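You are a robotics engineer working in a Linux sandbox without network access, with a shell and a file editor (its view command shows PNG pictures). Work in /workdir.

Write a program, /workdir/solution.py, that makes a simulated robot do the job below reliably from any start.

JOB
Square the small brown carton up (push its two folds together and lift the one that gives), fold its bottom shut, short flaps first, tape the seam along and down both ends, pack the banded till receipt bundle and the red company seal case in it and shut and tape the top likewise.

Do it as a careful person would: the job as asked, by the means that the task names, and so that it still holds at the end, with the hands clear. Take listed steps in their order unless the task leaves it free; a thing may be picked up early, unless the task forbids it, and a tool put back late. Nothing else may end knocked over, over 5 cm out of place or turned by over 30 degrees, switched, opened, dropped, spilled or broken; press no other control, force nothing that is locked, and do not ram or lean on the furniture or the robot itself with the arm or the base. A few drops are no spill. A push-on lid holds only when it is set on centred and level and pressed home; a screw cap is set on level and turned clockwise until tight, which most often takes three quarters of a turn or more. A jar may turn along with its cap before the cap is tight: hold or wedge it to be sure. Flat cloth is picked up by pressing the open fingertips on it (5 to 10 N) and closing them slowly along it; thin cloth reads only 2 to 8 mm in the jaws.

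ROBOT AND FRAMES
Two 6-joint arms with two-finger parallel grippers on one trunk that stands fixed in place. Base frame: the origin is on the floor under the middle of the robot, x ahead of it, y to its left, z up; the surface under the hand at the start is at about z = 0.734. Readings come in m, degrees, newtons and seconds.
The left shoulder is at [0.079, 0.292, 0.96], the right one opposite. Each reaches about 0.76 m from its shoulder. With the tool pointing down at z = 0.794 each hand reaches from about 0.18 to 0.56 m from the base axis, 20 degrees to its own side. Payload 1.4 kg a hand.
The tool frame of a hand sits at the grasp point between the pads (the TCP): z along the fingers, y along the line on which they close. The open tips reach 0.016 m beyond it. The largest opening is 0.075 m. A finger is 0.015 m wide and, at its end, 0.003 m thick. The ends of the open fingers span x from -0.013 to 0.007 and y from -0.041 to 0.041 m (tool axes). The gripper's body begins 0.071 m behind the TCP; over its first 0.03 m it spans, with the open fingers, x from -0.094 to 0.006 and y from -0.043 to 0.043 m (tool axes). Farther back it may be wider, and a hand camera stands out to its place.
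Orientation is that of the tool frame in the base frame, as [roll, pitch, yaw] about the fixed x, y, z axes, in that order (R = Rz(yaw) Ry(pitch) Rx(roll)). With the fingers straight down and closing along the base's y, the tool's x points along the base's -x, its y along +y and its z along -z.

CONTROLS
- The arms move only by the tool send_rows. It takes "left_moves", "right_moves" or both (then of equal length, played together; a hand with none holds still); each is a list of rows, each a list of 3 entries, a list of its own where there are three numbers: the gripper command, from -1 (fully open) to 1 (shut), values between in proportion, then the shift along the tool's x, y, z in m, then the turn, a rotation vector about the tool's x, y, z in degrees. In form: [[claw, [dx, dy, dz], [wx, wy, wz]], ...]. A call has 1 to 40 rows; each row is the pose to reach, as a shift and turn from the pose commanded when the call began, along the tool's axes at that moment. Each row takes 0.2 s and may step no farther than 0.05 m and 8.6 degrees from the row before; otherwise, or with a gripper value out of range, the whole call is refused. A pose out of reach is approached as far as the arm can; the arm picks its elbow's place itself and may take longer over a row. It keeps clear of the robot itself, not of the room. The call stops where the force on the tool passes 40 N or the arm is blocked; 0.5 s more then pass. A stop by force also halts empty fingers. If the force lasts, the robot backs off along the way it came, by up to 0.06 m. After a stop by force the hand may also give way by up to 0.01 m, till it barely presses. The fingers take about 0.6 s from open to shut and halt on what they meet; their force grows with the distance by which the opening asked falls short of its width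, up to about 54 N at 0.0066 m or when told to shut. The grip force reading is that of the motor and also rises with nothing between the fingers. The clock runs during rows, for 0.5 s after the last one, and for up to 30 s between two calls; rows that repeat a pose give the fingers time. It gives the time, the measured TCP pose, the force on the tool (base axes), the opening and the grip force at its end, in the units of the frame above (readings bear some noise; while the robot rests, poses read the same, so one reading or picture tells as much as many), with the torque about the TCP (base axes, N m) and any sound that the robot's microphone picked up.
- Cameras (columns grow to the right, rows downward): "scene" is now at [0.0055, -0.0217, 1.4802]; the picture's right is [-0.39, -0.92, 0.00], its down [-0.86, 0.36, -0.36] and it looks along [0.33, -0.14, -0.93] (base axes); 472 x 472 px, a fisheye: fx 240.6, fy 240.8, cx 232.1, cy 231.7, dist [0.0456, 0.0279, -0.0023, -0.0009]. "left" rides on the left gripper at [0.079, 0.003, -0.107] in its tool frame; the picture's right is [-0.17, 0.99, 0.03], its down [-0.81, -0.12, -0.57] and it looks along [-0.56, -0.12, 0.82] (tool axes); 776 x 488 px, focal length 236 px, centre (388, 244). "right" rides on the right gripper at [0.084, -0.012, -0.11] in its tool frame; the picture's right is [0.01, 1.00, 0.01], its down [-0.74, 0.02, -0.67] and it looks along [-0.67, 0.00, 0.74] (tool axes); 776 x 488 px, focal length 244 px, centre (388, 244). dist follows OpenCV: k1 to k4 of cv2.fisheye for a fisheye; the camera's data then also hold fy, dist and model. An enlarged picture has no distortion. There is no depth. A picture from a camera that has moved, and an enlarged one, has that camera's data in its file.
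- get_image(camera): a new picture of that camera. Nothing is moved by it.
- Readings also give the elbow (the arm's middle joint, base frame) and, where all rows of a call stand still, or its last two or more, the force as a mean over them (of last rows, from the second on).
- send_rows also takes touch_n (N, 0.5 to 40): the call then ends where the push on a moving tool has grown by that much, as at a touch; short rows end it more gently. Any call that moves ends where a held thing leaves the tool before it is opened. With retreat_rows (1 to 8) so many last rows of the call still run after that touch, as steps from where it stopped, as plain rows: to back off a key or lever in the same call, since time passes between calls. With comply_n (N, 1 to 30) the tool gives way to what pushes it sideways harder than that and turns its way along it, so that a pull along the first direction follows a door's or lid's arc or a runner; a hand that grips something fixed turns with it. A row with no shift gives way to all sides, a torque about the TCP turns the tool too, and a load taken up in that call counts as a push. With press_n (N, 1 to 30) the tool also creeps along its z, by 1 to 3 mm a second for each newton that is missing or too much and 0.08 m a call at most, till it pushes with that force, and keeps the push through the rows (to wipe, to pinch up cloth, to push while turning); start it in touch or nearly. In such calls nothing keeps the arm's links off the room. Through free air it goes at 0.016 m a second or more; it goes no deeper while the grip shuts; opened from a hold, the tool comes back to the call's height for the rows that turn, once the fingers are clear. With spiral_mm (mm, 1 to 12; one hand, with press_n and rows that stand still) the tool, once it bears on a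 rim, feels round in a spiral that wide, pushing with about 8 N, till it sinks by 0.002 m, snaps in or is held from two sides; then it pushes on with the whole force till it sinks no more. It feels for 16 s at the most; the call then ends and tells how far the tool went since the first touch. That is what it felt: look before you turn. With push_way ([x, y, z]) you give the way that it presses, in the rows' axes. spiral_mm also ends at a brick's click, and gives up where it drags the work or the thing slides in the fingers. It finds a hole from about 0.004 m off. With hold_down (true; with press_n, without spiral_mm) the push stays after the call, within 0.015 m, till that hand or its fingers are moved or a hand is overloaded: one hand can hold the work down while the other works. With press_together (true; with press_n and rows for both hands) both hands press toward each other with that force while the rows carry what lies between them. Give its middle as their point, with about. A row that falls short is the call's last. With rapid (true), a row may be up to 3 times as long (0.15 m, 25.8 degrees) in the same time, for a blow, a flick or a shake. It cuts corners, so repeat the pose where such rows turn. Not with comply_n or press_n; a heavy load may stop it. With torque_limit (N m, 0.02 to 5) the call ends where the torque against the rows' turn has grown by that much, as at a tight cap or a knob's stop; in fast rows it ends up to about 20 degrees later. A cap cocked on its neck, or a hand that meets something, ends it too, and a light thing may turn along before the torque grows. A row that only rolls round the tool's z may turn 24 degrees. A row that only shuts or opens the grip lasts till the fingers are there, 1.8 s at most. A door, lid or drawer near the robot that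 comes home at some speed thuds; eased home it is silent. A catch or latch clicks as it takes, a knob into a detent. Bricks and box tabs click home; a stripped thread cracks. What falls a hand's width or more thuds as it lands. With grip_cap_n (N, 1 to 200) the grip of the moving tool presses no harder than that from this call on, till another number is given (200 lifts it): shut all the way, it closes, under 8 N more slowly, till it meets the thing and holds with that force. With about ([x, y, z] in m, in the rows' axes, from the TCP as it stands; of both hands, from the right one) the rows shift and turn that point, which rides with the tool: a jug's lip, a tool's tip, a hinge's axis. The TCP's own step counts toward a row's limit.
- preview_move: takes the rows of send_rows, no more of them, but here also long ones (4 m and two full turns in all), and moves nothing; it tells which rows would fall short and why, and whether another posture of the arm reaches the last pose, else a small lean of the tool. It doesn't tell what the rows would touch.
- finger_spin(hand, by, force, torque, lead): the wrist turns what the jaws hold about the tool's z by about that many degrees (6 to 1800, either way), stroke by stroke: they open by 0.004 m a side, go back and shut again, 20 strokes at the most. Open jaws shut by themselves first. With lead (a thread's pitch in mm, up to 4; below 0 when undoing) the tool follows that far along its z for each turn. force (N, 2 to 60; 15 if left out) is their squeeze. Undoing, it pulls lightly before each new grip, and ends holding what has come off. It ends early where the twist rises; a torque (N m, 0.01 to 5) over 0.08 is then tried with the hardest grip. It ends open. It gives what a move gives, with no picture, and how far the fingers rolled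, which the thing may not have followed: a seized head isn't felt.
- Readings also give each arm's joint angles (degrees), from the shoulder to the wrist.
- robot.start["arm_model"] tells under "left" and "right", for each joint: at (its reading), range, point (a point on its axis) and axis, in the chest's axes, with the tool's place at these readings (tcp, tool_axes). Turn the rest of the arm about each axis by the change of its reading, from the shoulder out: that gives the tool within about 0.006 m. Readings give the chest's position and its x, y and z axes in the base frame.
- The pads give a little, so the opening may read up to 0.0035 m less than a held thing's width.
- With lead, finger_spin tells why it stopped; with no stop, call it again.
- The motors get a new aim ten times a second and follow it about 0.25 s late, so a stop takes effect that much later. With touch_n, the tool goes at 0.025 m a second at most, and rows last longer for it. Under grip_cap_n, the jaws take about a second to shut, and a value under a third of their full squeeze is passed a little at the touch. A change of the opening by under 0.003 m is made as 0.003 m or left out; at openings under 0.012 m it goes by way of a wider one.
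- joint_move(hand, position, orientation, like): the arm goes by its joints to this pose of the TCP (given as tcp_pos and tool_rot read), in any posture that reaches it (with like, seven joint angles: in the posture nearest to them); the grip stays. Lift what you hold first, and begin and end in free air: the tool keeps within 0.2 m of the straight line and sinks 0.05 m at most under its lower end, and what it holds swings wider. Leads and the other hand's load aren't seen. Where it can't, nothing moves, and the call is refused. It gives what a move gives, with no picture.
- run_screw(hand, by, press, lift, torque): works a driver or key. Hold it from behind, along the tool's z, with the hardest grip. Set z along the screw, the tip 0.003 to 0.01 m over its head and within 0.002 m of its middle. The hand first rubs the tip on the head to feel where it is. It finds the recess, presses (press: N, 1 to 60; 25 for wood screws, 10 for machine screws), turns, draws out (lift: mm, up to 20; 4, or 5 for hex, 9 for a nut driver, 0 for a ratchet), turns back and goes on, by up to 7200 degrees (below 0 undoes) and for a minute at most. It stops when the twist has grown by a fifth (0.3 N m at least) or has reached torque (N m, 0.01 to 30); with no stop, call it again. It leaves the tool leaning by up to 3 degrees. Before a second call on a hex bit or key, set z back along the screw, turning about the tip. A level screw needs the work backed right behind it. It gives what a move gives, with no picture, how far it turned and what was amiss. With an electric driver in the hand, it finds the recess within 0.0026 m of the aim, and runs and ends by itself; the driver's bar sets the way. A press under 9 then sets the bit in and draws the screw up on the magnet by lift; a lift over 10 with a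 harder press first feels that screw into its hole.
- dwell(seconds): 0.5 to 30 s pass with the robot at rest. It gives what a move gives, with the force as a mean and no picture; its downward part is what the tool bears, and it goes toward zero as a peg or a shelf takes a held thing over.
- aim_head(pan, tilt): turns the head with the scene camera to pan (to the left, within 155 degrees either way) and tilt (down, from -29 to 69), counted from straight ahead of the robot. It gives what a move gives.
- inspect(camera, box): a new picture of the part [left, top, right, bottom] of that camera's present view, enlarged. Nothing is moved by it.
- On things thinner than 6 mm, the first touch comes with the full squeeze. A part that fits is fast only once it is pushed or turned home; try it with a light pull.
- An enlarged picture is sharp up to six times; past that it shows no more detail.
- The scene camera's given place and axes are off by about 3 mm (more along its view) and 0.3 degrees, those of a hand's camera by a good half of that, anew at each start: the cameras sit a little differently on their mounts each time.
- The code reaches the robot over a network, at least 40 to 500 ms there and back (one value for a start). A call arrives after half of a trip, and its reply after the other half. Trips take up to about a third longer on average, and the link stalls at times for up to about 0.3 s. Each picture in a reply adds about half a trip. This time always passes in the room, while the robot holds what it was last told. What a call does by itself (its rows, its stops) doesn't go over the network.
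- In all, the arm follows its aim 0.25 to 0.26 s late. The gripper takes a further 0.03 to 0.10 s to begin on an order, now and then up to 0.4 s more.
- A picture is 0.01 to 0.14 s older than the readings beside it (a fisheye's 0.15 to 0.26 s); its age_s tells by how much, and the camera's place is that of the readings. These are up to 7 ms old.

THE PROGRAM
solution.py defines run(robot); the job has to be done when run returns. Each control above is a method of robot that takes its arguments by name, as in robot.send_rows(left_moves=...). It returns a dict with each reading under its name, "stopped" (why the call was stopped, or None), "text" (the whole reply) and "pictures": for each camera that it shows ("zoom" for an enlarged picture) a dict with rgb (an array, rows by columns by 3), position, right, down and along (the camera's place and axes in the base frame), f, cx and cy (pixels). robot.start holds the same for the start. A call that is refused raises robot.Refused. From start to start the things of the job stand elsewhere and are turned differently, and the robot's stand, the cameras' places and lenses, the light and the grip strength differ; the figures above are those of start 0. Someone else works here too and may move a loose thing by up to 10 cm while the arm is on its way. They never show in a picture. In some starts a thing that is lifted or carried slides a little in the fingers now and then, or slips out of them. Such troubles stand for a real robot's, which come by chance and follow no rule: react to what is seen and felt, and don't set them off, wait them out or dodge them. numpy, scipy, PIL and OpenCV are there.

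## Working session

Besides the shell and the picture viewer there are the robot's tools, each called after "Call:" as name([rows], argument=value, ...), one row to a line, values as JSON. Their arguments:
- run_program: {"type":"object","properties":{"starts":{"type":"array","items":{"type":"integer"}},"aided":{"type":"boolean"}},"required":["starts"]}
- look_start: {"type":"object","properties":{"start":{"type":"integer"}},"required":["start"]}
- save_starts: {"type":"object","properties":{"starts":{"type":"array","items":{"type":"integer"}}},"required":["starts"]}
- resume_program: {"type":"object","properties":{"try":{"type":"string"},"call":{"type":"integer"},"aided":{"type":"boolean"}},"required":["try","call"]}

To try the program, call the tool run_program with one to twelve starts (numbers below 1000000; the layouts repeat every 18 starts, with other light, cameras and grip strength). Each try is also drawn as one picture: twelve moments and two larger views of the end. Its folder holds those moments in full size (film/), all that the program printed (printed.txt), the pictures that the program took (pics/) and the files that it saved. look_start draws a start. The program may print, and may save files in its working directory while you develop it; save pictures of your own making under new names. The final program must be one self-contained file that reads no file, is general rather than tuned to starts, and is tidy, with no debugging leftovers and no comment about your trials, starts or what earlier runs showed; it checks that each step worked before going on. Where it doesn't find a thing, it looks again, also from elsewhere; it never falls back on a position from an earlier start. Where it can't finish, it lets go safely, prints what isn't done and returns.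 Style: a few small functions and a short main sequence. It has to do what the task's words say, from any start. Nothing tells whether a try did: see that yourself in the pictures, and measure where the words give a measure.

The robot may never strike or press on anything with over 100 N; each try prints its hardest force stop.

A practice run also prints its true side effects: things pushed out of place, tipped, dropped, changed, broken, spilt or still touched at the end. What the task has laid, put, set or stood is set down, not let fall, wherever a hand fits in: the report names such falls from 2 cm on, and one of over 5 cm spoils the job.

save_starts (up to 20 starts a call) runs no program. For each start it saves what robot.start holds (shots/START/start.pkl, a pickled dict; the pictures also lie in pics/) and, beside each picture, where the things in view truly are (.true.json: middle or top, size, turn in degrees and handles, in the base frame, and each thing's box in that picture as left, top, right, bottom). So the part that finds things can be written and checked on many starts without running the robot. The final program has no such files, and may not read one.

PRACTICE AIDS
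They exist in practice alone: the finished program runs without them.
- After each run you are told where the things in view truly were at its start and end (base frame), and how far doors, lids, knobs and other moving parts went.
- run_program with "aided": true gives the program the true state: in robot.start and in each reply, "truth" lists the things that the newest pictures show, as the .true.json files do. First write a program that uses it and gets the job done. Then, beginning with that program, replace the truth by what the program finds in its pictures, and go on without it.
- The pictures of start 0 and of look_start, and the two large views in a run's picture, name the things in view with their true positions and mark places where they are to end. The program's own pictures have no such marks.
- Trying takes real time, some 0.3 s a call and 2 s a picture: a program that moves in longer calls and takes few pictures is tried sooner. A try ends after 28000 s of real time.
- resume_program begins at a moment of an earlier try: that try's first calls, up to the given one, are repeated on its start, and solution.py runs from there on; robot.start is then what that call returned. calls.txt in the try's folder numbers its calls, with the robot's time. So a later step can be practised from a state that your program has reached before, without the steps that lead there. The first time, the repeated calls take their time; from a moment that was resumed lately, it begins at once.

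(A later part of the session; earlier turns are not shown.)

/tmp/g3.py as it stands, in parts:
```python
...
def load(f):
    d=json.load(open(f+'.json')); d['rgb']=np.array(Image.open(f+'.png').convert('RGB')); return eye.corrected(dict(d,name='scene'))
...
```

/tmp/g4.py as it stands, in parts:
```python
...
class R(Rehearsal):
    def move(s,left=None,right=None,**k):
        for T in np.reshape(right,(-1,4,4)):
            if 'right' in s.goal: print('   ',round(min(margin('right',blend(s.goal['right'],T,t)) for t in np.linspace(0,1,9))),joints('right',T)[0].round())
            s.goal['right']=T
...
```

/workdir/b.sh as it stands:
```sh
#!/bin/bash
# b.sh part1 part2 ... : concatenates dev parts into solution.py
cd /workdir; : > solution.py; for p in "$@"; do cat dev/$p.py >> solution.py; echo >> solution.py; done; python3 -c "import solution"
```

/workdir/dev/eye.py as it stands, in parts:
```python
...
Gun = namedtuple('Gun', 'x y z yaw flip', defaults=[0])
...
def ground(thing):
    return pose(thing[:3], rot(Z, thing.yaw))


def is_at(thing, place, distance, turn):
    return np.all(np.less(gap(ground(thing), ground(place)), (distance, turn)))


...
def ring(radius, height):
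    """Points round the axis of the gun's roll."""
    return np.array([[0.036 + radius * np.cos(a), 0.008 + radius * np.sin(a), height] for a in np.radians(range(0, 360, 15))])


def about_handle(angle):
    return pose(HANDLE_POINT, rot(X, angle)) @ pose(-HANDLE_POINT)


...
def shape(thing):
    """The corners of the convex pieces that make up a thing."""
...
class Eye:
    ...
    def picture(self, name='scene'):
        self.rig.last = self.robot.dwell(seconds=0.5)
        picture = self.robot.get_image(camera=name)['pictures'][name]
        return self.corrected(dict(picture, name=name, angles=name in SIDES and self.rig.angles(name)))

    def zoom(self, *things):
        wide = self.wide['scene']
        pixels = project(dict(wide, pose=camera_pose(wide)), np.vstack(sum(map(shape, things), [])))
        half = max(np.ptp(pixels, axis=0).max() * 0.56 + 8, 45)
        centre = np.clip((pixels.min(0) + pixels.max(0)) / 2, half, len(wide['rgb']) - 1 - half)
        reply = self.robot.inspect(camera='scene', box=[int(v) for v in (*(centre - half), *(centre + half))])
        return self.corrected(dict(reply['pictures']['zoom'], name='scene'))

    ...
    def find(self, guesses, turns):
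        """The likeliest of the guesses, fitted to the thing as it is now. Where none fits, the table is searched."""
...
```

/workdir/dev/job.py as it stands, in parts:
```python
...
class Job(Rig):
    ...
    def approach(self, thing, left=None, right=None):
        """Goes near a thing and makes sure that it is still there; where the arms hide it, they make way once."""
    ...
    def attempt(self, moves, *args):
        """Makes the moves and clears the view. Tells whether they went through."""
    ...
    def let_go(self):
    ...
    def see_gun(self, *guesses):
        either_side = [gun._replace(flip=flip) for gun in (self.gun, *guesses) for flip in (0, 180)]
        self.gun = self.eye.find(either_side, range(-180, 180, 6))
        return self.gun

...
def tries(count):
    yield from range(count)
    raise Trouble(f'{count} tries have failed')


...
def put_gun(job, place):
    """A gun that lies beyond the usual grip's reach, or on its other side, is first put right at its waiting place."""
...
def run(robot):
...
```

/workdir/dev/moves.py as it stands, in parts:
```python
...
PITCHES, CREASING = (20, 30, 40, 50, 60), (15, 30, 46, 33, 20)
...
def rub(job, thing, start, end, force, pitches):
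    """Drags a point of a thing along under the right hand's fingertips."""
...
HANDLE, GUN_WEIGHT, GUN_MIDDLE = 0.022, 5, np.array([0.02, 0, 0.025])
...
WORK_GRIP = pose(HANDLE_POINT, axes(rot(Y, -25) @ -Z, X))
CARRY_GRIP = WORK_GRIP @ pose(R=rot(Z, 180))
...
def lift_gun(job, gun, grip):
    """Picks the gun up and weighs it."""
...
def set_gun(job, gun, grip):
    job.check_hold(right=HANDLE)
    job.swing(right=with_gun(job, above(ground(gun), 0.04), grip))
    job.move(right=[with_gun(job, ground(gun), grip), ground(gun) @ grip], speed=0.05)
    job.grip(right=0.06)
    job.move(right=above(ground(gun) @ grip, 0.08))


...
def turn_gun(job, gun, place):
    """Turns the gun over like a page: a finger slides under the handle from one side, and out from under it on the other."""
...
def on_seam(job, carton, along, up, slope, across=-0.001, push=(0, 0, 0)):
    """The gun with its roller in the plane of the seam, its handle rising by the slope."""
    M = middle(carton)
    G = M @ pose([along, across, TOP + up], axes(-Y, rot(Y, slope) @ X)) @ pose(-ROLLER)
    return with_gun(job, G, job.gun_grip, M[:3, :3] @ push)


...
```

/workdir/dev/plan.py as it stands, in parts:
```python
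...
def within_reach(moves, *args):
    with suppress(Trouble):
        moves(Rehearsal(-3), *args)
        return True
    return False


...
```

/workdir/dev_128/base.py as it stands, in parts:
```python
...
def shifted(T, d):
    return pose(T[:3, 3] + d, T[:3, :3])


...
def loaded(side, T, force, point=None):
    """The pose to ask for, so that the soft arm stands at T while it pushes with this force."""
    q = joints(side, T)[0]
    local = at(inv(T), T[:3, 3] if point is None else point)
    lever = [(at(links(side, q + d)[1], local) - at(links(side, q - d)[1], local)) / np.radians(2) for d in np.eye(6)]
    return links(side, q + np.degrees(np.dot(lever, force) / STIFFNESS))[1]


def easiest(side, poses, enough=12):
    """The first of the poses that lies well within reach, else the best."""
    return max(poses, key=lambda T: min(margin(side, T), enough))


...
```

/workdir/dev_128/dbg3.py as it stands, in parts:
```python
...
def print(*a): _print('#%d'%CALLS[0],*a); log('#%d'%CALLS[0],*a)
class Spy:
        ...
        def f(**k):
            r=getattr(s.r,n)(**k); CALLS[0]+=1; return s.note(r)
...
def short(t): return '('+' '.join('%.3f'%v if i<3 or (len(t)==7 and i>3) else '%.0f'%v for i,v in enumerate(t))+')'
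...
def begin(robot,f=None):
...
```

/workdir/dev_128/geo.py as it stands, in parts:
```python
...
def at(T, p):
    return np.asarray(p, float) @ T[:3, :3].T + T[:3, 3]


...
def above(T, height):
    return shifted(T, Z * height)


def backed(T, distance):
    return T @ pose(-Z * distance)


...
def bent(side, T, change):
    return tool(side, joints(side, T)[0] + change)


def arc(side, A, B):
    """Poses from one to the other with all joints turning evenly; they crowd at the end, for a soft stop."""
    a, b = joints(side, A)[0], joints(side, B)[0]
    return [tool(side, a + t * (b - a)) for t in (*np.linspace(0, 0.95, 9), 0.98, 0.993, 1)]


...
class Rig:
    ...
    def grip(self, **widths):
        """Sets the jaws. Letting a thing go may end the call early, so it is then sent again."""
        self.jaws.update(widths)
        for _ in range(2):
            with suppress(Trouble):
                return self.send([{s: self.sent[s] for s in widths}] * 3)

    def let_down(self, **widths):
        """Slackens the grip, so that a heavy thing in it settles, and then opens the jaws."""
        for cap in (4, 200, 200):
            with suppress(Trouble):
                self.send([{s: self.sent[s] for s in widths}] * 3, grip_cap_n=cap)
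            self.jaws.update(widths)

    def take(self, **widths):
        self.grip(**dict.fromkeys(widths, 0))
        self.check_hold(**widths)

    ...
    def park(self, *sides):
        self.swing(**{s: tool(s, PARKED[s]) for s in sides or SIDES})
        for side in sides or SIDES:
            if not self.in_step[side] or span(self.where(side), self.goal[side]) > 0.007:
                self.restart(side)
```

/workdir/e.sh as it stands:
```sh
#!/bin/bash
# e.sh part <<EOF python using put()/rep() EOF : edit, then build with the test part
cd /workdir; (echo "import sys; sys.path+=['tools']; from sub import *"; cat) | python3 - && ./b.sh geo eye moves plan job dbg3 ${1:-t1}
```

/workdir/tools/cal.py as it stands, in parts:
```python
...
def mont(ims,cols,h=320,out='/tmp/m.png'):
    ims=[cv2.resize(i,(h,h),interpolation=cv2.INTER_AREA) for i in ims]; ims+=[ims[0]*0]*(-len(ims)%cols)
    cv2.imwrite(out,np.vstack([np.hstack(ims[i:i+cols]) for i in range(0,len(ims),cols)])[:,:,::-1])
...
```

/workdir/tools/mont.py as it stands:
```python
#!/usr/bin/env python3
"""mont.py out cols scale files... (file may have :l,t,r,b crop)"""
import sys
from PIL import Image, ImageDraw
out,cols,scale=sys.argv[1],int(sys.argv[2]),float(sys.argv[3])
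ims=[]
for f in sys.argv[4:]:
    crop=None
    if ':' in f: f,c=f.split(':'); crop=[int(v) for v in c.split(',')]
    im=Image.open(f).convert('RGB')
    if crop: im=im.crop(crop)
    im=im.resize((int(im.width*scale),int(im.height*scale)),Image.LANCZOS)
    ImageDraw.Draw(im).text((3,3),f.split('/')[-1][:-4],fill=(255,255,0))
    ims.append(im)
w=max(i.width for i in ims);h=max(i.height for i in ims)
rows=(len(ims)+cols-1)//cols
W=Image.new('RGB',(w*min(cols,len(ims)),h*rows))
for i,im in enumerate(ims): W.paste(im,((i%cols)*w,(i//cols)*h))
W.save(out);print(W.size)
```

View /tmp/m.png

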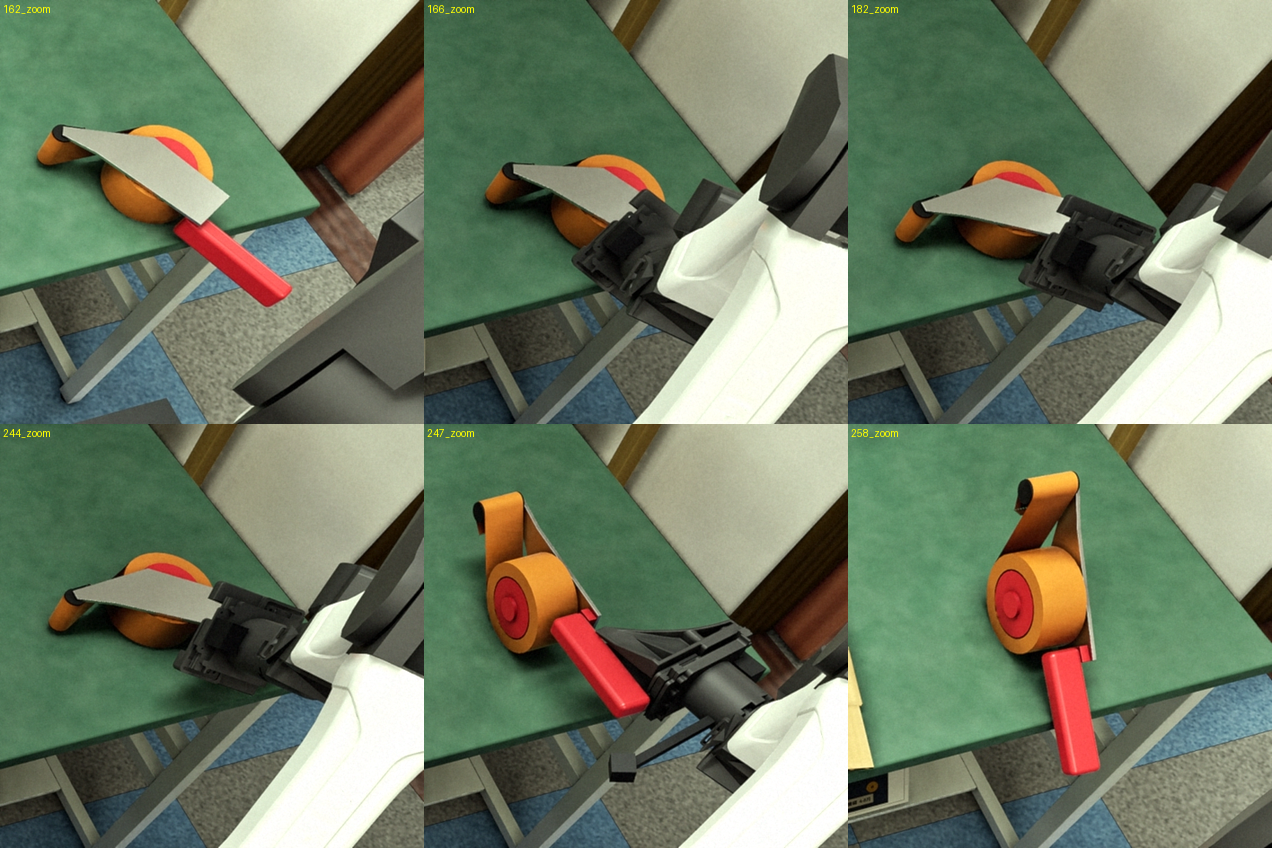

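```bash
cd /workdir && ./e.sh t2 <<'E'
put('moves','''def turn_gun(job, gun, place):
    """Turns the gun over like a page: a finger slides under the handle from one side, and out from under it on the other."""
    def held(state, lean, up=0.005, back=0):
        return above(ground(state) @ about_handle(lean) @ shifted(backed(CARRY_GRIP, back), -0.03 * X), up)

    def way(there):
        aloft = [loaded('right', T, Z * job.gun_weight) for T in (held(gun, -65, 0.08), held(there, 60, 0.08))]
        return [*aloft, held(there, 60, 0.035), held(there, 60), held(there, 60, back=0.06)]

    poses = easiest('right', (way(place._replace(yaw=place.yaw - turn)) for turn in range(0, 41, 5)))
    job.jaws['right'] = 0.05
    job.approach(gun, right=held(gun, -65, 0.06, 0.04))
    job.move(right=[held(gun, -65, back=0.04), held(gun, -65)], speed=0.06)
    job.take(right=1.5 * HANDLE)
    job.move(right=poses[:3], speed=0.07)
    job.let_down(right=0.05)
    job.move(right=poses[3:], speed=0.06)
''')
E
```

```text
(no output)
```

Call:
resume_program(try="129_start224", call=112, aided=true)

```text
start 224: the program ran to its end; ended at 415 s after 124 calls; force stops 0; side effects: none; picture: runs/132_start224/film.png
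truly, at the start (base frame, m): small brown carton middle [0.522, -0.103, 0.735], turned -100.0 degrees; banded till receipt bundle middle [0.523, 0.275, 0.758], turned 1.0 degrees; small brown carton inside top [0.478, -0.095, 0.811], turned -100.0 degrees; red company seal case middle [0.507, 0.179, 0.751], turned -95.0 degrees; small brown carton back bottom flap middle [0.407, -0.234, 0.744], turned to 0.0 degrees (shut 90.0, open 0.0); small brown carton right bottom flap middle [0.406, -0.265, 0.737], turned to -0.0 degrees (shut 90.0, open 0.0); small brown carton front bottom flap middle [0.434, -0.087, 0.735], turned to 0.0 degrees (shut 90.0, open 0.0); small brown carton left bottom flap middle [0.444, -0.058, 0.741], turned to 0.0 degrees (shut 90.0, open 0.0); small brown carton back wall middle [0.495, -0.25, 0.744], turned to 178.0 degrees (shut 90.0, open 0.0); small brown carton left wall middle [0.527, -0.073, 0.741], turned to 2.0 degrees (shut 90.0, open 0.0); small brown carton back top flap middle [0.582, -0.266, 0.744], turned to 0.0 degrees (shut 90.0, open 0.0); small brown carton front top flap middle [0.609, -0.119, 0.735], turned to 0.0 degrees (shut 90.0, open 0.0); small brown carton left top flap middle [0.611, -0.088, 0.741], turned to 0.0 degrees (shut 90.0, open 0.0)
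truly, at the end (base frame, m): banded till receipt bundle middle [0.523, 0.275, 0.758], turned 1.0 degrees; small brown carton inside top [0.478, -0.095, 0.811], turned -100.0 degrees; red company seal case middle [0.507, 0.179, 0.751], turned -95.0 degrees; red tape gun middle [0.431, -0.633, 0.759], turned 25.0 degrees
truly, parts that move: small brown carton back bottom flap turns from 90 (shut) to 0 (open) degrees: 0 at the start, 0 to 0 on the way, 0 at the end; small brown carton right bottom flap turns from 90 (shut) to 0 (open) degrees: -0 at the start, -0 to -0 on the way, -0 at the end; small brown carton front bottom flap turns from 90 (shut) to 0 (open) degrees: 0 at the start, 0 to 0 on the way, 0 at the end; small brown carton left bottom flap turns from 90 (shut) to 0 (open) degrees: 0 at the start, 0 to 0 on the way, 0 at the end; small brown carton back wall turns from 90 (shut) to 0 (open) degrees: 178 at the start, 178 to 178 on the way, 178 at the end; small brown carton left wall turns from 90 (shut) to 0 (open) degrees: 2 at the start, 2 to 2 on the way, 2 at the end; small brown carton back top flap turns from 90 (shut) to 0 (open) degrees: 0 at the start, 0 to 0 on the way, 0 at the end; small brown carton front top flap turns from 90 (shut) to 0 (open) degrees: 0 at the start, 0 to 0 on the way, 0 at the end
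#94 drag_gun: the gun has been moved
#136 turn_gun: the right hand does not hold what it should
#153 turn_gun: the right hand does not hold what it should
#170 turn_gun: the right hand does not hold what it should
#184 turn_gun: an arm falls short
#197 turn_gun: an arm falls short
#205 8 tries have failed
```

```bash
cd /workdir && cut -c1-150 $(ls -d runs/* | tail -1)/log.txt
```

```text
 #87 see 0.14 (0.425 -0.587 0.732 51 0) | ([0.377, -0.629, 0.76], 92.0, 176)
 #90 see 0.65 (0.334 -0.627 0.732 89 180) | ([0.377, -0.629, 0.76], 90.0, 176)
 #92 still 0.60 2 mm 3
 #94 still 0.66 4 mm 5
#94 drag_gun: the gun has been moved
 #103 see 0.65 (0.331 -0.625 0.732 84 180) | ([0.373, -0.631, 0.759], 86.0, 174)
 #105 still 0.64 2 mm 1
  #107 r e[-2  0  1] F[-7 11  2] op 49.8 ([0.373, -0.631, 0.759], 86.0, 174)
  #110 r e[-2  4  2] F[ 2 -6 -1] op 21.8 ([0.4, -0.638, 0.76], 23.0, 174)
 #114 see 0.73 (0.384 -0.601 0.732 19 180) | ([0.4, -0.637, 0.76], 23.0, 174)
 #116 still 0.76 1 mm 0
  #118 r e[0 1 0] F[ 0 -2  3] op 49.8 ([0.4, -0.637, 0.76], 23.0, 174)
  #121 r e[0 2 0] F[ 5 -5 -1] op 21.8 ([0.422, -0.619, 0.76], -39.0, 175)
 #125 see 0.29 (0.392 -0.619 0.732 19 180) | ([0.423, -0.618, 0.76], -39.0, 174)
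 #128 see 0.76 (0.441 -0.592 0.732 -40 180) | ([0.423, -0.618, 0.76], -39.0, 174)
 #130 still 0.00 0 mm 0
 #132 still 0.76 0 mm 0
  #135 r e[-1 -1  0] F[1 2 3] op 49.8 ([0.42, -0.621, 0.759], -31.0, 174)
#136 turn_gun: the right hand does not hold what it should
 #145 see 0.71 (0.431 -0.592 0.732 -23 180) | ([0.421, -0.624, 0.759], -20.0, 174)
 #147 still 0.14 14 mm 13
 #149 still 0.71 1 mm 0
  #152 r e[ 0 -1  0] F[-4  4  6] op 49.9 ([0.419, -0.627, 0.759], -14.0, 174)
#153 turn_gun: the right hand does not hold what it should
 #162 see 0.72 (0.423 -0.594 0.732 -5 180) | ([0.424, -0.63, 0.759], -1.0, 174)
 #164 still 0.04 64 mm 10
 #166 still 0.72 0 mm 0
  #169 r e[ 2 -1 -1] F[-2  3  6] op 49.9 ([0.423, -0.632, 0.759], 4.0, 174)
#170 turn_gun: the right hand does not hold what it should
 #179 see 0.75 (0.413 -0.598 0.732 20 180) | ([0.431, -0.633, 0.759], 25.0, 174)
 #181 still 0.32 2 mm 0
  !! ["right hand out of reach, approached as far as the arm can: row 5 (row 5: the arm would meet the robot's body; short by 0.021 m and 2.0 degrees)
  #184 r e[1 1 0] F[0 0 1] op 49.9 ([0.431, -0.633, 0.759], 25.0, 174)
#184 turn_gun: an arm falls short
 #193 see 0.73 (0.414 -0.598 0.732 20 180) | ([0.431, -0.633, 0.759], 25.0, 174)
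 #195 still 0.33 2 mm 0
  !! ["right hand out of reach, approached as far as the arm can: row 5 (row 5: the arm would meet the robot's body; short by 0.021 m and 2.0 degrees)
  #197 r e[1 1 0] F[-2  1  6] op 49.9 ([0.431, -0.633, 0.759], 25.0, 174)
#197 turn_gun: an arm falls short
#205 8 tries have failed
```

```bash
cd /workdir; ls runs/132_start224/pics | grep png | tr '\n' ' '; python3 - <<'E'
import glob,subprocess
fs=sorted(glob.glob('runs/132_start224/pics/*zoom.png'))
print([(i,f[-12:-9]) for i,f in enumerate(fs)])
subprocess.run(['python3','tools/mont.py','/tmp/m.png','3','1.0',*fs[17:21],fs[23],fs[27]])
E
```

```text
140_zoom.png 144_zoom.png 146_scene.png 147_zoom.png 149_zoom.png 151_zoom.png 162_zoom.png 164_zoom.png 166_zoom.png 169_zoom.png 174_zoom.png 176_zoom.png 179_zoom.png 182_zoom.png 186_zoom.png 188_scene.png 189_zoom.png 191_zoom.png 193_zoom.png 197_zoom.png 208_zoom.png 210_zoom.png 212_zoom.png 216_zoom.png 227_zoom.png 229_zoom.png 231_zoom.png 234_zoom.png 245_zoom.png 248_zoom.png 251_zoom.png 260_zoom.png 263_zoom.png 266_zoom.png (1416, 944)
[(0, '140'), (1, '144'), (2, '147'), (3, '149'), (4, '151'), (5, '162'), (6, '164'), (7, '166'), (8, '169'), (9, '174'), (10, '176'), (11, '179'), (12, '182'), (13, '186'), (14, '189'), (15, '191'), (16, '193'), (17, '197'), (18, '208'), (19, '210'), (20, '212'), (21, '216'), (22, '227'), (23, '229'), (24, '231'), (25, '234'), (26, '245'), (27, '248'), (28, '251'), (29, '260'), (30, '263'), (31, '266')]
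```

View /tmp/m.png

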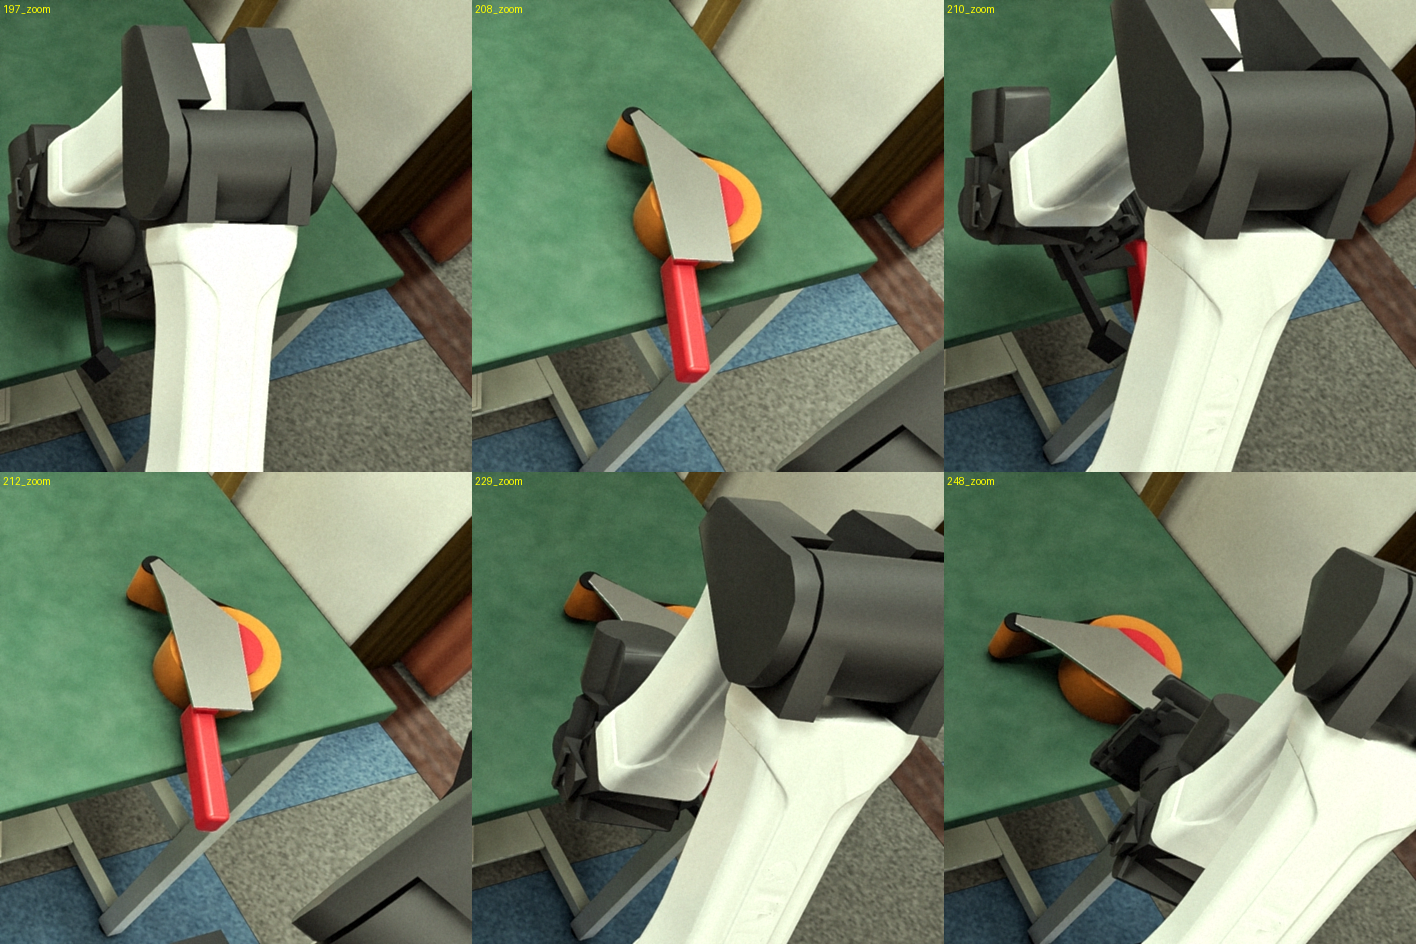

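```bash
cd /workdir && ./e.sh t2 <<'E'
put('moves','''def turn_gun(job, gun):
    """Turns the gun over like a page: a finger slides under the handle from one side, and out from under it on the other."""
    def held(lean, up=-0.003, out=-0.006):
        return ground(gun) @ shifted(about_handle(lean) @ CARRY_GRIP, [-0.03, -np.sign(lean) * out, up])

    job.jaws['right'] = 0.05
    job.approach(gun, right=held(-65, 0.07, 0.03))
    job.move(right=[held(-65, out=0.03), held(-65)], speed=0.05)
    job.take(right=1.5 * HANDLE)
    job.move(right=[*(loaded('right', held(lean, 0.08), Z * job.gun_weight) for lean in (-65, 60)), held(60, 0.035)], speed=0.07)
    job.let_down(right=0.05)
    job.move(right=[held(60, 0.005), held(60, 0.01, 0.03), held(60, 0.07, 0.03)], speed=0.06)
''')
put('job','''def put_gun(job, place):
    """A gun that lies beyond the usual grip's reach, or on its other side, is first put right at its waiting place."""
    for _ in tries(9):
        gun = job.see_gun(place)
        handy = job.gun_stand._replace(yaw=-40) if gun.flip else job.gun_stand
        if not gun.flip and is_at(gun, place, 0.025, 8):
            return
        if not gun.flip and within_reach(carry_gun, gun, place):
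            job.attempt(carry_gun, gun, place)
        elif gun.flip and is_at(gun, handy, 0.04, 15):
            job.attempt(turn_gun, gun)
        else:
            job.attempt(drag_gun if within_reach(drag_gun, gun, handy) else pull_gun, gun, handy)
''')
E
```

```text
(no output)
```

Call:
resume_program(try="129_start224", call=112, aided=true)

```text
start 224: the program ran to its end; ended at 310 s after 70 calls; force stops 0; side effects: none; picture: runs/133_start224/film.png
truly, at the start (base frame, m): small brown carton middle [0.522, -0.103, 0.735], turned -100.0 degrees; banded till receipt bundle middle [0.523, 0.275, 0.758], turned 1.0 degrees; small brown carton inside top [0.478, -0.095, 0.811], turned -100.0 degrees; red company seal case middle [0.507, 0.179, 0.751], turned -95.0 degrees; small brown carton back bottom flap middle [0.407, -0.234, 0.744], turned to 0.0 degrees (shut 90.0, open 0.0); small brown carton right bottom flap middle [0.406, -0.265, 0.737], turned to -0.0 degrees (shut 90.0, open 0.0); small brown carton front bottom flap middle [0.434, -0.087, 0.735], turned to 0.0 degrees (shut 90.0, open 0.0); small brown carton left bottom flap middle [0.444, -0.058, 0.741], turned to 0.0 degrees (shut 90.0, open 0.0); small brown carton back wall middle [0.495, -0.25, 0.744], turned to 178.0 degrees (shut 90.0, open 0.0); small brown carton left wall middle [0.527, -0.073, 0.741], turned to 2.0 degrees (shut 90.0, open 0.0); small brown carton back top flap middle [0.582, -0.266, 0.744], turned to 0.0 degrees (shut 90.0, open 0.0); small brown carton front top flap middle [0.609, -0.119, 0.735], turned to 0.0 degrees (shut 90.0, open 0.0); small brown carton left top flap middle [0.611, -0.088, 0.741], turned to 0.0 degrees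 (shut 90.0, open 0.0)
truly, at the end (base frame, m): banded till receipt bundle middle [0.523, 0.275, 0.758], turned 1.0 degrees; small brown carton inside top [0.478, -0.095, 0.811], turned -100.0 degrees; red company seal case middle [0.507, 0.179, 0.751], turned -95.0 degrees; red tape gun middle [0.446, -0.602, 0.762], turned 39.0 degrees
truly, parts that move: small brown carton back bottom flap turns from 90 (shut) to 0 (open) degrees: 0 at the start, 0 to 0 on the way, 0 at the end; small brown carton right bottom flap turns from 90 (shut) to 0 (open) degrees: -0 at the start, -0 to -0 on the way, -0 at the end; small brown carton front bottom flap turns from 90 (shut) to 0 (open) degrees: 0 at the start, 0 to 0 on the way, 0 at the end; small brown carton left bottom flap turns from 90 (shut) to 0 (open) degrees: 0 at the start, 0 to 0 on the way, 0 at the end; small brown carton back wall turns from 90 (shut) to 0 (open) degrees: 178 at the start, 178 to 178 on the way, 178 at the end; small brown carton left wall turns from 90 (shut) to 0 (open) degrees: 2 at the start, 2 to 2 on the way, 2 at the end; small brown carton back top flap turns from 90 (shut) to 0 (open) degrees: 0 at the start, 0 to 0 on the way, 0 at the end; small brown carton front top flap turns from 90 (shut) to 0 (open) degrees: 0 at the start, 0 to 0 on the way, 0 at the end
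#153 OK
```

```bash
cd /workdir && cut -c1-150 $(ls -d runs/* | tail -1)/log.txt
```

```text
 #87 see 0.14 (0.425 -0.587 0.732 51 0) | ([0.377, -0.629, 0.76], 92.0, 176)
 #90 see 0.59 (0.333 -0.627 0.732 89 180) | ([0.377, -0.629, 0.76], 90.0, 176)
 #92 still 0.63 0 mm 3
  #94 r e[-1 -1  1] F[-7 11  1] op 49.8 ([0.373, -0.63, 0.76], 87.0, 174)
  #97 r e[-3  1  3] F[ 3 -6  0] op 21.8 ([0.404, -0.642, 0.76], 25.0, 174)
 #101 see 0.26 (0.427 -0.556 0.732 35 180) | ([0.403, -0.64, 0.76], 26.0, 174)
 #104 see 0.75 (0.386 -0.606 0.732 21 180) | ([0.403, -0.64, 0.76], 26.0, 174)
 #106 still 0.77 1 mm 0
  #108 r e[1 1 0] F[-1 -1  3] op 49.8 ([0.403, -0.64, 0.76], 26.0, 174)
  #111 r e[0 2 0] F[ 5 -5 -3] op 21.8 ([0.423, -0.62, 0.76], -39.0, 175)
 #115 see 0.05 (0.368 -0.543 0.732 29 0) | ([0.424, -0.619, 0.76], -39.0, 175)
 #118 see 0.75 (0.442 -0.593 0.732 -40 180) | ([0.424, -0.619, 0.76], -39.0, 175)
 #120 still 0.00 0 mm 0
 #122 still 0.76 0 mm 0
  #125 r e[9 4 8] F[ 8  3 -2] op 49.6 ([0.424, -0.62, 0.76], -37.0, 177)
  #128 r e[ 0  1 10] F[-3  1  7] op 33.8 ([0.458, -0.556, 0.786], -24.0, 28)
  #133 r e[-2  0 -3] F[ 1  2 -4] op 49.8 ([0.448, -0.566, 0.762], -28.0, 0)
 #135 see 0.77 (0.442 -0.564 0.732 -28 0) | ([0.448, -0.566, 0.762], -28.0, 0)
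 #137 still 0.76 1 mm 0
  #139 r e[-1  2 -1] F[ 0 -1  3] op 59.7 ([0.448, -0.566, 0.762], -28.0, 0)
  #142 r e[-21  15 -21] F[-1  1 -8] op 21.8 ([0.451, -0.565, 0.763], -29.0, 0)
  #144 r e[-19  14 -21] F[-1  0 -8] op 21.8 ([0.451, -0.566, 0.793], -29.0, 1)
   weight 4.6 r e[-19  14 -21] F[-1  0 -8]
  #146 r e[-17  14 -21] F[-1  0 -9] op 21.8 ([0.449, -0.564, 0.805], -29.0, 0)
   weight 4.7 r e[-17  14 -21] F[-1  0 -9]
  #149 r e[-2 -3  1] F[1 1 2] op 21.8 ([0.446, -0.602, 0.763], 39.0, 1)
 #153 see 0.81 (0.438 -0.600 0.732 40 0) | ([0.446, -0.602, 0.762], 39.0, 0)
#153 OK
```

```bash
cd /workdir && cat > dev/t1.py <<'E'
def run(robot):
    job=begin(robot,'127_start227/S83.pkl')
    c=job.standing
    try:
        for far in (Gun(.524,-.597,c.z,72),Gun(.596,-.606,c.z,97)):
            put_gun(job,job.gun_stand); lift_gun(job,job.gun,WORK_GRIP); p=Gun(.41,-.53,c.z,far.yaw); set_gun(job,p,WORK_GRIP); job.park()
            g=job.see_gun(p); rub(job,g,*(at(ground(s),[.036,.008,.055]) for s in (g,far)),12,PITCHES[:-1]); job.park()
            print('pushed out to',short(job.see_gun(far))); put_gun(job,job.gun_stand); print('back')
        for n in (2,5,4,7,3):
            lift_gun(job,job.gun,WORK_GRIP)
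            aside=bent('right',on_seam(job,c,.15,.03,75),[-30,0,0,0,0,0])
            job.move(right=arc('right',job.goal['right'],aside)[1:n+1],speed=.22,spin=40)
            job.grip(right=.035); job.let_go(); job.eye.picture(); t=job.robot.fresh.get('red tape gun'); print('dropped at',n,t and (t['centre'],t['yaw'],t['tilt']))
            put_gun(job,job.gun_stand); print('back')
    except Trouble as t: print('T',t)
E
./e.sh t1 <<'E'
rep('moves','''    hub, aim = (at(ground(state), ring(0, 0.055)[0]) for state in (gun, place))''','''    hub, aim = (shape(state)[0].mean(0) + Z * 0.028 for state in (gun, place))''')
E
```

```text
(no output)
```

Call:
resume_program(try="127_start227", call=83, aided=true)

```text
start 227: the program ran to its end; ended at 392 s after 119 calls; force stops 0; side effects: none; picture: runs/134_start227/film.png
truly, at the start (base frame, m): small brown carton middle [0.516, -0.062, 0.739], turned -95.0 degrees; banded till receipt bundle middle [0.648, 0.311, 0.762], turned 46.0 degrees; small brown carton inside top [0.471, -0.058, 0.815], turned -95.0 degrees; red company seal case middle [0.524, 0.325, 0.755], turned -95.0 degrees; small brown carton back bottom flap middle [0.415, -0.204, 0.748], turned to 0.0 degrees (shut 90.0, open 0.0); small brown carton front bottom flap middle [0.427, -0.055, 0.739], turned to 0.0 degrees (shut 90.0, open 0.0); small brown carton left bottom flap middle [0.433, -0.025, 0.745], turned to 0.0 degrees (shut 90.0, open 0.0); small brown carton right bottom flap middle [0.417, -0.235, 0.741], turned to -0.0 degrees (shut 90.0, open 0.0); small brown carton back wall middle [0.504, -0.211, 0.748], turned to 178.0 degrees (shut 90.0, open 0.0); small brown carton left wall middle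 [0.518, -0.032, 0.745], turned to 2.0 degrees (shut 90.0, open 0.0); small brown carton back top flap middle [0.592, -0.218, 0.748], turned to 0.0 degrees (shut 90.0, open 0.0); small brown carton front top flap middle [0.604, -0.069, 0.739], turned to 0.0 degrees (shut 90.0, open 0.0); small brown carton left top flap middle [0.603, -0.039, 0.745], turned to 0.0 degrees (shut 90.0, open 0.0)
truly, at the end (base frame, m): small brown carton middle [0.516, -0.062, 0.739], turned -95.0 degrees; banded till receipt bundle middle [0.648, 0.311, 0.762], turned 46.0 degrees; small brown carton inside top [0.471, -0.058, 0.815], turned -95.0 degrees; red company seal case middle [0.524, 0.325, 0.755], turned -95.0 degrees
truly, parts that move: small brown carton back bottom flap turns from 90 (shut) to 0 (open) degrees: 0 at the start, 0 to 0 on the way, 0 at the end; small brown carton front bottom flap turns from 90 (shut) to 0 (open) degrees: 0 at the start, 0 to 0 on the way, 0 at the end; small brown carton left bottom flap turns from 90 (shut) to 0 (open) degrees: 0 at the start, 0 to 0 on the way, 0 at the end; small brown carton right bottom flap turns from 90 (shut) to 0 (open) degrees: -0 at the start, -0 to -0 on the way, -0 at the end; small brown carton back wall turns from 90 (shut) to 0 (open) degrees: 178 at the start, 178 to 178 on the way, 178 at the end; small brown carton left wall turns from 90 (shut) to 0 (open) degrees: 2 at the start, 2 to 2 on the way, 2 at the end; small brown carton back top flap turns from 90 (shut) to 0 (open) degrees: 0 at the start, 0 to 0 on the way, 0 at the end; small brown carton front top flap turns from 90 (shut) to 0 (open) degrees: 0 at the start, 0 to 0 on the way, 0 at the end
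#107 pushed out to (0.543 -0.608 0.738 72 0)
#112 drag_gun: the right hand does not hold what it should
#202 T 9 tries have failed
```

```bash
cd /workdir && grep -v "weight\|grip\|still" $(ls -d runs/* | tail -1)/log.txt | cut -c1-150
```

```text
 #87 see 0.83 (0.462 -0.581 0.738 40 0) | ([0.467, -0.584, 0.766], 39.0, 0)
 #102 see 0.86 (0.413 -0.532 0.738 72 0) | ([0.42, -0.535, 0.766], 72.0, 0)
 #107 see 0.86 (0.543 -0.608 0.738 72 0) | 
#107 pushed out to (0.543 -0.608 0.738 72 0)
 #108 see 0.86 (0.543 -0.608 0.738 72 0) | 
#112 drag_gun: the right hand does not hold what it should
 #121 see 0.86 (0.539 -0.604 0.738 69 0) | 
 #130 see 0.81 (0.501 -0.605 0.738 53 0) | 
 #139 see 0.81 (0.486 -0.603 0.738 46 0) | 
 #148 see 0.81 (0.478 -0.603 0.738 44 0) | 
 #159 see 0.82 (0.479 -0.608 0.738 40 0) | 
 #170 see 0.82 (0.474 -0.608 0.738 40 0) | 
 #181 see 0.82 (0.474 -0.610 0.738 40 0) | 
 #192 see 0.83 (0.471 -0.607 0.738 41 0) | 
#202 T 9 tries have failed
```

```bash
cd /workdir && python3 -c "
import pickle
for r in pickle.load(open('runs/134_start227/J.pkl','rb')):
    if 108<=r[0]<=128 and r[1]=='right': print(r[0],r[6][-3:],round(r[8]*1000,1))
" && ./e.sh t1 <<'E'
rep('moves','''    job.take(right=HANDLE)
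    job.move(right=poses[2:-1], speed=0.08)''','''    job.take(right=1.5 * HANDLE)
    job.move(right=poses[2:-1], speed=0.08)''')
put('job','''def put_gun(job, place):
    """A gun that lies beyond the usual grip's reach, or on its other side, is first brought round with its handle to the arm."""
    handy = job.gun_stand._replace(yaw=-40)
    for _ in tries(9):
        gun = job.see_gun(place)
        if not gun.flip and is_at(gun, place, 0.025, 8):
            return
        if not gun.flip and within_reach(carry_gun, gun, place):
            job.attempt(carry_gun, gun, place)
        elif gun.flip and is_at(gun, handy, 0.04, 15):
            job.attempt(turn_gun, gun)
        else:
            job.attempt(drag_gun if within_reach(drag_gun, gun, handy) else pull_gun, gun, handy)
''')
E
```

```text
109 ['approach', 'swing', 'move'] 50.2
111 ['attempt', 'drag_gun', 'move'] 50.2
112 ['drag_gun', 'take', 'grip'] 35.0
113 ['attempt', 'let_go', 'grip'] 46.8
118 ['attempt', 'let_go', 'move'] 46.8
119 ['let_go', 'swing', 'move'] 46.8
120 ['park', 'swing', 'move'] 46.8
122 ['approach', 'swing', 'move'] 49.9
124 ['attempt', 'drag_gun', 'move'] 49.9
125 ['drag_gun', 'take', 'grip'] 21.7
126 ['attempt', 'drag_gun', 'move'] 22.0
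127 ['attempt', 'drag_gun', 'grip'] 49.9
128 ['attempt', 'drag_gun', 'move'] 49.9
```

Call:
resume_program(try="127_start227", call=83, aided=true)

```text
start 227: the program ran to its end; ended at 280 s after 60 calls; force stops 0; side effects: returns gun is still touched; picture: runs/135_start227/film.png
truly, at the start (base frame, m): small brown carton middle [0.516, -0.062, 0.739], turned -95.0 degrees; banded till receipt bundle middle [0.648, 0.311, 0.762], turned 46.0 degrees; small brown carton inside top [0.471, -0.058, 0.815], turned -95.0 degrees; red company seal case middle [0.524, 0.325, 0.755], turned -95.0 degrees; small brown carton back bottom flap middle [0.415, -0.204, 0.748], turned to 0.0 degrees (shut 90.0, open 0.0); small brown carton front bottom flap middle [0.427, -0.055, 0.739], turned to 0.0 degrees (shut 90.0, open 0.0); small brown carton left bottom flap middle [0.433, -0.025, 0.745], turned to 0.0 degrees (shut 90.0, open 0.0); small brown carton right bottom flap middle [0.417, -0.235, 0.741], turned to -0.0 degrees (shut 90.0, open 0.0); small brown carton back wall middle [0.504, -0.211, 0.748], turned to 178.0 degrees (shut 90.0, open 0.0); small brown carton left wall middle [0.518, -0.032, 0.745], turned to 2.0 degrees (shut 90.0, open 0.0); small brown carton back top flap middle [0.592, -0.218, 0.748], turned to 0.0 degrees (shut 90.0, open 0.0); small brown carton front top flap middle [0.604, -0.069, 0.739], turned to 0.0 degrees (shut 90.0, open 0.0); small brown carton left top flap middle [0.603, -0.039, 0.745], turned to 0.0 degrees (shut 90.0, open 0.0)
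truly, at the end (base frame, m): banded till receipt bundle middle [0.648, 0.311, 0.762], turned 46.0 degrees; small brown carton inside top [0.471, -0.058, 0.815], turned -95.0 degrees; red company seal case middle [0.524, 0.325, 0.755], turned -95.0 degrees; red tape gun middle [0.465, -0.583, 0.805], turned 40.0 degrees; small brown carton back wall middle [0.504, -0.211, 0.748], turned to 178.0 degrees (shut 90.0, open 0.0); small brown carton back bottom flap middle [0.415, -0.204, 0.748], turned to 0.0 degrees (shut 90.0, open 0.0); small brown carton back top flap middle [0.592, -0.218, 0.748], turned to 0.0 degrees (shut 90.0, open 0.0)
truly, parts that move: small brown carton back bottom flap turns from 90 (shut) to 0 (open) degrees: 0 at the start, 0 to 0 on the way, 0 at the end; small brown carton front bottom flap turns from 90 (shut) to 0 (open) degrees: 0 at the start, 0 to 0 on the way, 0 at the end; small brown carton left bottom flap turns from 90 (shut) to 0 (open) degrees: 0 at the start, 0 to 0 on the way, 0 at the end; small brown carton right bottom flap turns from 90 (shut) to 0 (open) degrees: -0 at the start, -0 to -0 on the way, -0 at the end; small brown carton back wall turns from 90 (shut) to 0 (open) degrees: 178 at the start, 178 to 178 on the way, 178 at the end; small brown carton left wall turns from 90 (shut) to 0 (open) degrees: 2 at the start, 2 to 2 on the way, 2 at the end; small brown carton back top flap turns from 90 (shut) to 0 (open) degrees: 0 at the start, 0 to 0 on the way, 0 at the end; small brown carton front top flap turns from 90 (shut) to 0 (open) degrees: 0 at the start, 0 to 0 on the way, 0 at the end
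#107 pushed out to (0.543 -0.608 0.738 72 0)
#133 back
#143 T a place is out of reach
```

```bash
cd /workdir && grep -v "weight\|grip\|still" $(ls -d runs/* | tail -1)/log.txt | cut -c1-150
```

```text
 #87 see 0.82 (0.461 -0.581 0.738 40 0) | ([0.467, -0.584, 0.766], 39.0, 0)
 #102 see 0.87 (0.413 -0.532 0.738 73 0) | ([0.42, -0.534, 0.766], 72.0, 0)
 #107 see 0.85 (0.543 -0.608 0.738 72 0) | 
#107 pushed out to (0.543 -0.608 0.738 72 0)
 #108 see 0.86 (0.542 -0.608 0.738 72 0) | 
 #117 see 0.59 (0.490 -0.625 0.738 95 0) | ([0.45, -0.576, 0.766], -40.0, 0)
 #120 see 0.81 (0.446 -0.574 0.738 -40 0) | ([0.45, -0.576, 0.766], -40.0, 0)
 #133 see 0.82 (0.459 -0.580 0.738 40 0) | ([0.464, -0.583, 0.766], 40.0, 0)
#133 back
 #134 see 0.82 (0.459 -0.581 0.738 40 0) | ([0.464, -0.583, 0.766], 40.0, 0)
#143 T a place is out of reach
```

```bash
cd /workdir && sed -i 's/for far in (Gun(.524,-.597,c.z,72),Gun(.596,-.606,c.z,97)):/for far in (Gun(.585,-.6,c.z,97),):/; s/p=Gun(.41,-.53,c.z,far.yaw)/p=Gun(.42,-.48,c.z,far.yaw)/' dev/t1.py && ./e.sh t1 <<'E'
rep('eye','def find(self, guesses, turns):','def find(self, guesses, turns, sure=0.6):')
rep('eye','(0.6, 0.55, 0.5, 0.45)','(sure, 0.55, 0.5, 0.45)')
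rep('job','self.eye.find(either_side, range(-180, 180, 6))','self.eye.find(either_side, range(-180, 180, 6), sure=0.7)')
E
```

```text
(no output)
```

Call:
resume_program(try="127_start227", call=83, aided=true)

```text
start 227: the program ran to its end; ended at 187 s after 13 calls; force stops 0; side effects: returns gun is still touched; picture: runs/136_start227/film.png
truly, at the start (base frame, m): small brown carton middle [0.516, -0.062, 0.739], turned -95.0 degrees; banded till receipt bundle middle [0.648, 0.311, 0.762], turned 46.0 degrees; small brown carton inside top [0.471, -0.058, 0.815], turned -95.0 degrees; red company seal case middle [0.524, 0.325, 0.755], turned -95.0 degrees; small brown carton back bottom flap middle [0.415, -0.204, 0.748], turned to 0.0 degrees (shut 90.0, open 0.0); small brown carton front bottom flap middle [0.427, -0.055, 0.739], turned to 0.0 degrees (shut 90.0, open 0.0); small brown carton left bottom flap middle [0.433, -0.025, 0.745], turned to 0.0 degrees (shut 90.0, open 0.0); small brown carton right bottom flap middle [0.417, -0.235, 0.741], turned to -0.0 degrees (shut 90.0, open 0.0); small brown carton back wall middle [0.504, -0.211, 0.748], turned to 178.0 degrees (shut 90.0, open 0.0); small brown carton left wall middle [0.518, -0.032, 0.745], turned to 2.0 degrees (shut 90.0, open 0.0); small brown carton back top flap middle [0.592, -0.218, 0.748], turned to 0.0 degrees (shut 90.0, open 0.0); small brown carton front top flap middle [0.604, -0.069, 0.739], turned to 0.0 degrees (shut 90.0, open 0.0); small brown carton left top flap middle [0.603, -0.039, 0.745], turned to 0.0 degrees (shut 90.0, open 0.0)
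truly, at the end (base frame, m): banded till receipt bundle middle [0.648, 0.311, 0.762], turned 46.0 degrees; small brown carton inside top [0.471, -0.058, 0.815], turned -95.0 degrees; red company seal case middle [0.524, 0.325, 0.755], turned -95.0 degrees; red tape gun middle [0.468, -0.583, 0.807], turned 40.0 degrees; small brown carton back wall middle [0.504, -0.211, 0.748], turned to 178.0 degrees (shut 90.0, open 0.0); small brown carton back bottom flap middle [0.415, -0.204, 0.748], turned to 0.0 degrees (shut 90.0, open 0.0); small brown carton back top flap middle [0.592, -0.218, 0.748], turned to 0.0 degrees (shut 90.0, open 0.0)
truly, parts that move: small brown carton back bottom flap turns from 90 (shut) to 0 (open) degrees: 0 at the start, 0 to 0 on the way, 0 at the end; small brown carton front bottom flap turns from 90 (shut) to 0 (open) degrees: 0 at the start, 0 to 0 on the way, 0 at the end; small brown carton left bottom flap turns from 90 (shut) to 0 (open) degrees: 0 at the start, 0 to 0 on the way, 0 at the end; small brown carton right bottom flap turns from 90 (shut) to 0 (open) degrees: -0 at the start, -0 to -0 on the way, -0 at the end; small brown carton back wall turns from 90 (shut) to 0 (open) degrees: 178 at the start, 178 to 178 on the way, 178 at the end; small brown carton left wall turns from 90 (shut) to 0 (open) degrees: 2 at the start, 2 to 2 on the way, 2 at the end; small brown carton back top flap turns from 90 (shut) to 0 (open) degrees: 0 at the start, 0 to 0 on the way, 0 at the end; small brown carton front top flap turns from 90 (shut) to 0 (open) degrees: 0 at the start, 0 to 0 on the way, 0 at the end
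#96 T a place is out of reach
```

```bash
cd /workdir && grep -v "weight\|grip\|still" $(ls -d runs/* | tail -1)/log.txt | cut -c1-150
```

```text
 #87 see 0.82 (0.461 -0.581 0.738 40 0) | ([0.467, -0.584, 0.766], 39.0, 0)
#96 T a place is out of reach
```

```bash
cd /workdir && sed -i 's/Gun(.585,-.6,c.z,97)/Gun(.6,-.61,c.z,72)/; s/p=Gun(.42,-.48,c.z,far.yaw)/p=Gun(.41,-.53,c.z,far.yaw)/' dev/t1.py && ./e.sh t1 </dev/null
```

```text
(no output)
```

Call:
resume_program(try="127_start227", call=83, aided=true)

```text
start 227: the program ran to its end; ended at 563 s after 201 calls; force stops 1, the hardest at 40 N; side effects: none; picture: runs/137_start227/film.png
truly, at the start (base frame, m): small brown carton middle [0.516, -0.062, 0.739], turned -95.0 degrees; banded till receipt bundle middle [0.648, 0.311, 0.762], turned 46.0 degrees; small brown carton inside top [0.471, -0.058, 0.815], turned -95.0 degrees; red company seal case middle [0.524, 0.325, 0.755], turned -95.0 degrees; small brown carton back bottom flap middle [0.415, -0.204, 0.748], turned to 0.0 degrees (shut 90.0, open 0.0); small brown carton front bottom flap middle [0.427, -0.055, 0.739], turned to 0.0 degrees (shut 90.0, open 0.0); small brown carton left bottom flap middle [0.433, -0.025, 0.745], turned to 0.0 degrees (shut 90.0, open 0.0); small brown carton right bottom flap middle [0.417, -0.235, 0.741], turned to -0.0 degrees (shut 90.0, open 0.0); small brown carton back wall middle [0.504, -0.211, 0.748], turned to 178.0 degrees (shut 90.0, open 0.0); small brown carton left wall middle [0.518, -0.032, 0.745], turned to 2.0 degrees (shut 90.0, open 0.0); small brown carton back top flap middle [0.592, -0.218, 0.748], turned to 0.0 degrees (shut 90.0, open 0.0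); small brown carton front top flap middle [0.604, -0.069, 0.739], turned to 0.0 degrees (shut 90.0, open 0.0); small brown carton left top flap middle [0.603, -0.039, 0.745], turned to 0.0 degrees (shut 90.0, open 0.0)
truly, at the end (base frame, m): small brown carton middle [0.516, -0.062, 0.739], turned -95.0 degrees; banded till receipt bundle middle [0.648, 0.311, 0.762], turned 46.0 degrees; small brown carton inside top [0.471, -0.058, 0.815], turned -95.0 degrees; red company seal case middle [0.524, 0.325, 0.755], turned -95.0 degrees; red tape gun middle [0.43, -0.547, 0.786], turned 112.0 degrees
truly, parts that move: small brown carton back bottom flap turns from 90 (shut) to 0 (open) degrees: 0 at the start, 0 to 0 on the way, 0 at the end; small brown carton front bottom flap turns from 90 (shut) to 0 (open) degrees: 0 at the start, 0 to 0 on the way, 0 at the end; small brown carton left bottom flap turns from 90 (shut) to 0 (open) degrees: 0 at the start, 0 to 0 on the way, 0 at the end; small brown carton right bottom flap turns from 90 (shut) to 0 (open) degrees: -0 at the start, -0 to -0 on the way, -0 at the end; small brown carton back wall turns from 90 (shut) to 0 (open) degrees: 178 at the start, 178 to 178 on the way, 178 at the end; small brown carton left wall turns from 90 (shut) to 0 (open) degrees: 2 at the start, 2 to 2 on the way, 2 at the end; small brown carton back top flap turns from 90 (shut) to 0 (open) degrees: 0 at the start, 0 to 0 on the way, 0 at the end; small brown carton front top flap turns from 90 (shut) to 0 (open) degrees: 0 at the start, 0 to 0 on the way, 0 at the end
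#108 pushed out to (0.613 -0.620 0.738 72 0)
#137 back
#158 dropped at 2 None
#186 back
#207 dropped at 5 None
#223 drag_gun: the right hand does not hold what it should
#244 drag_gun: the right hand does not hold what it should
#284 T the gun is not to be seen as it should be
```

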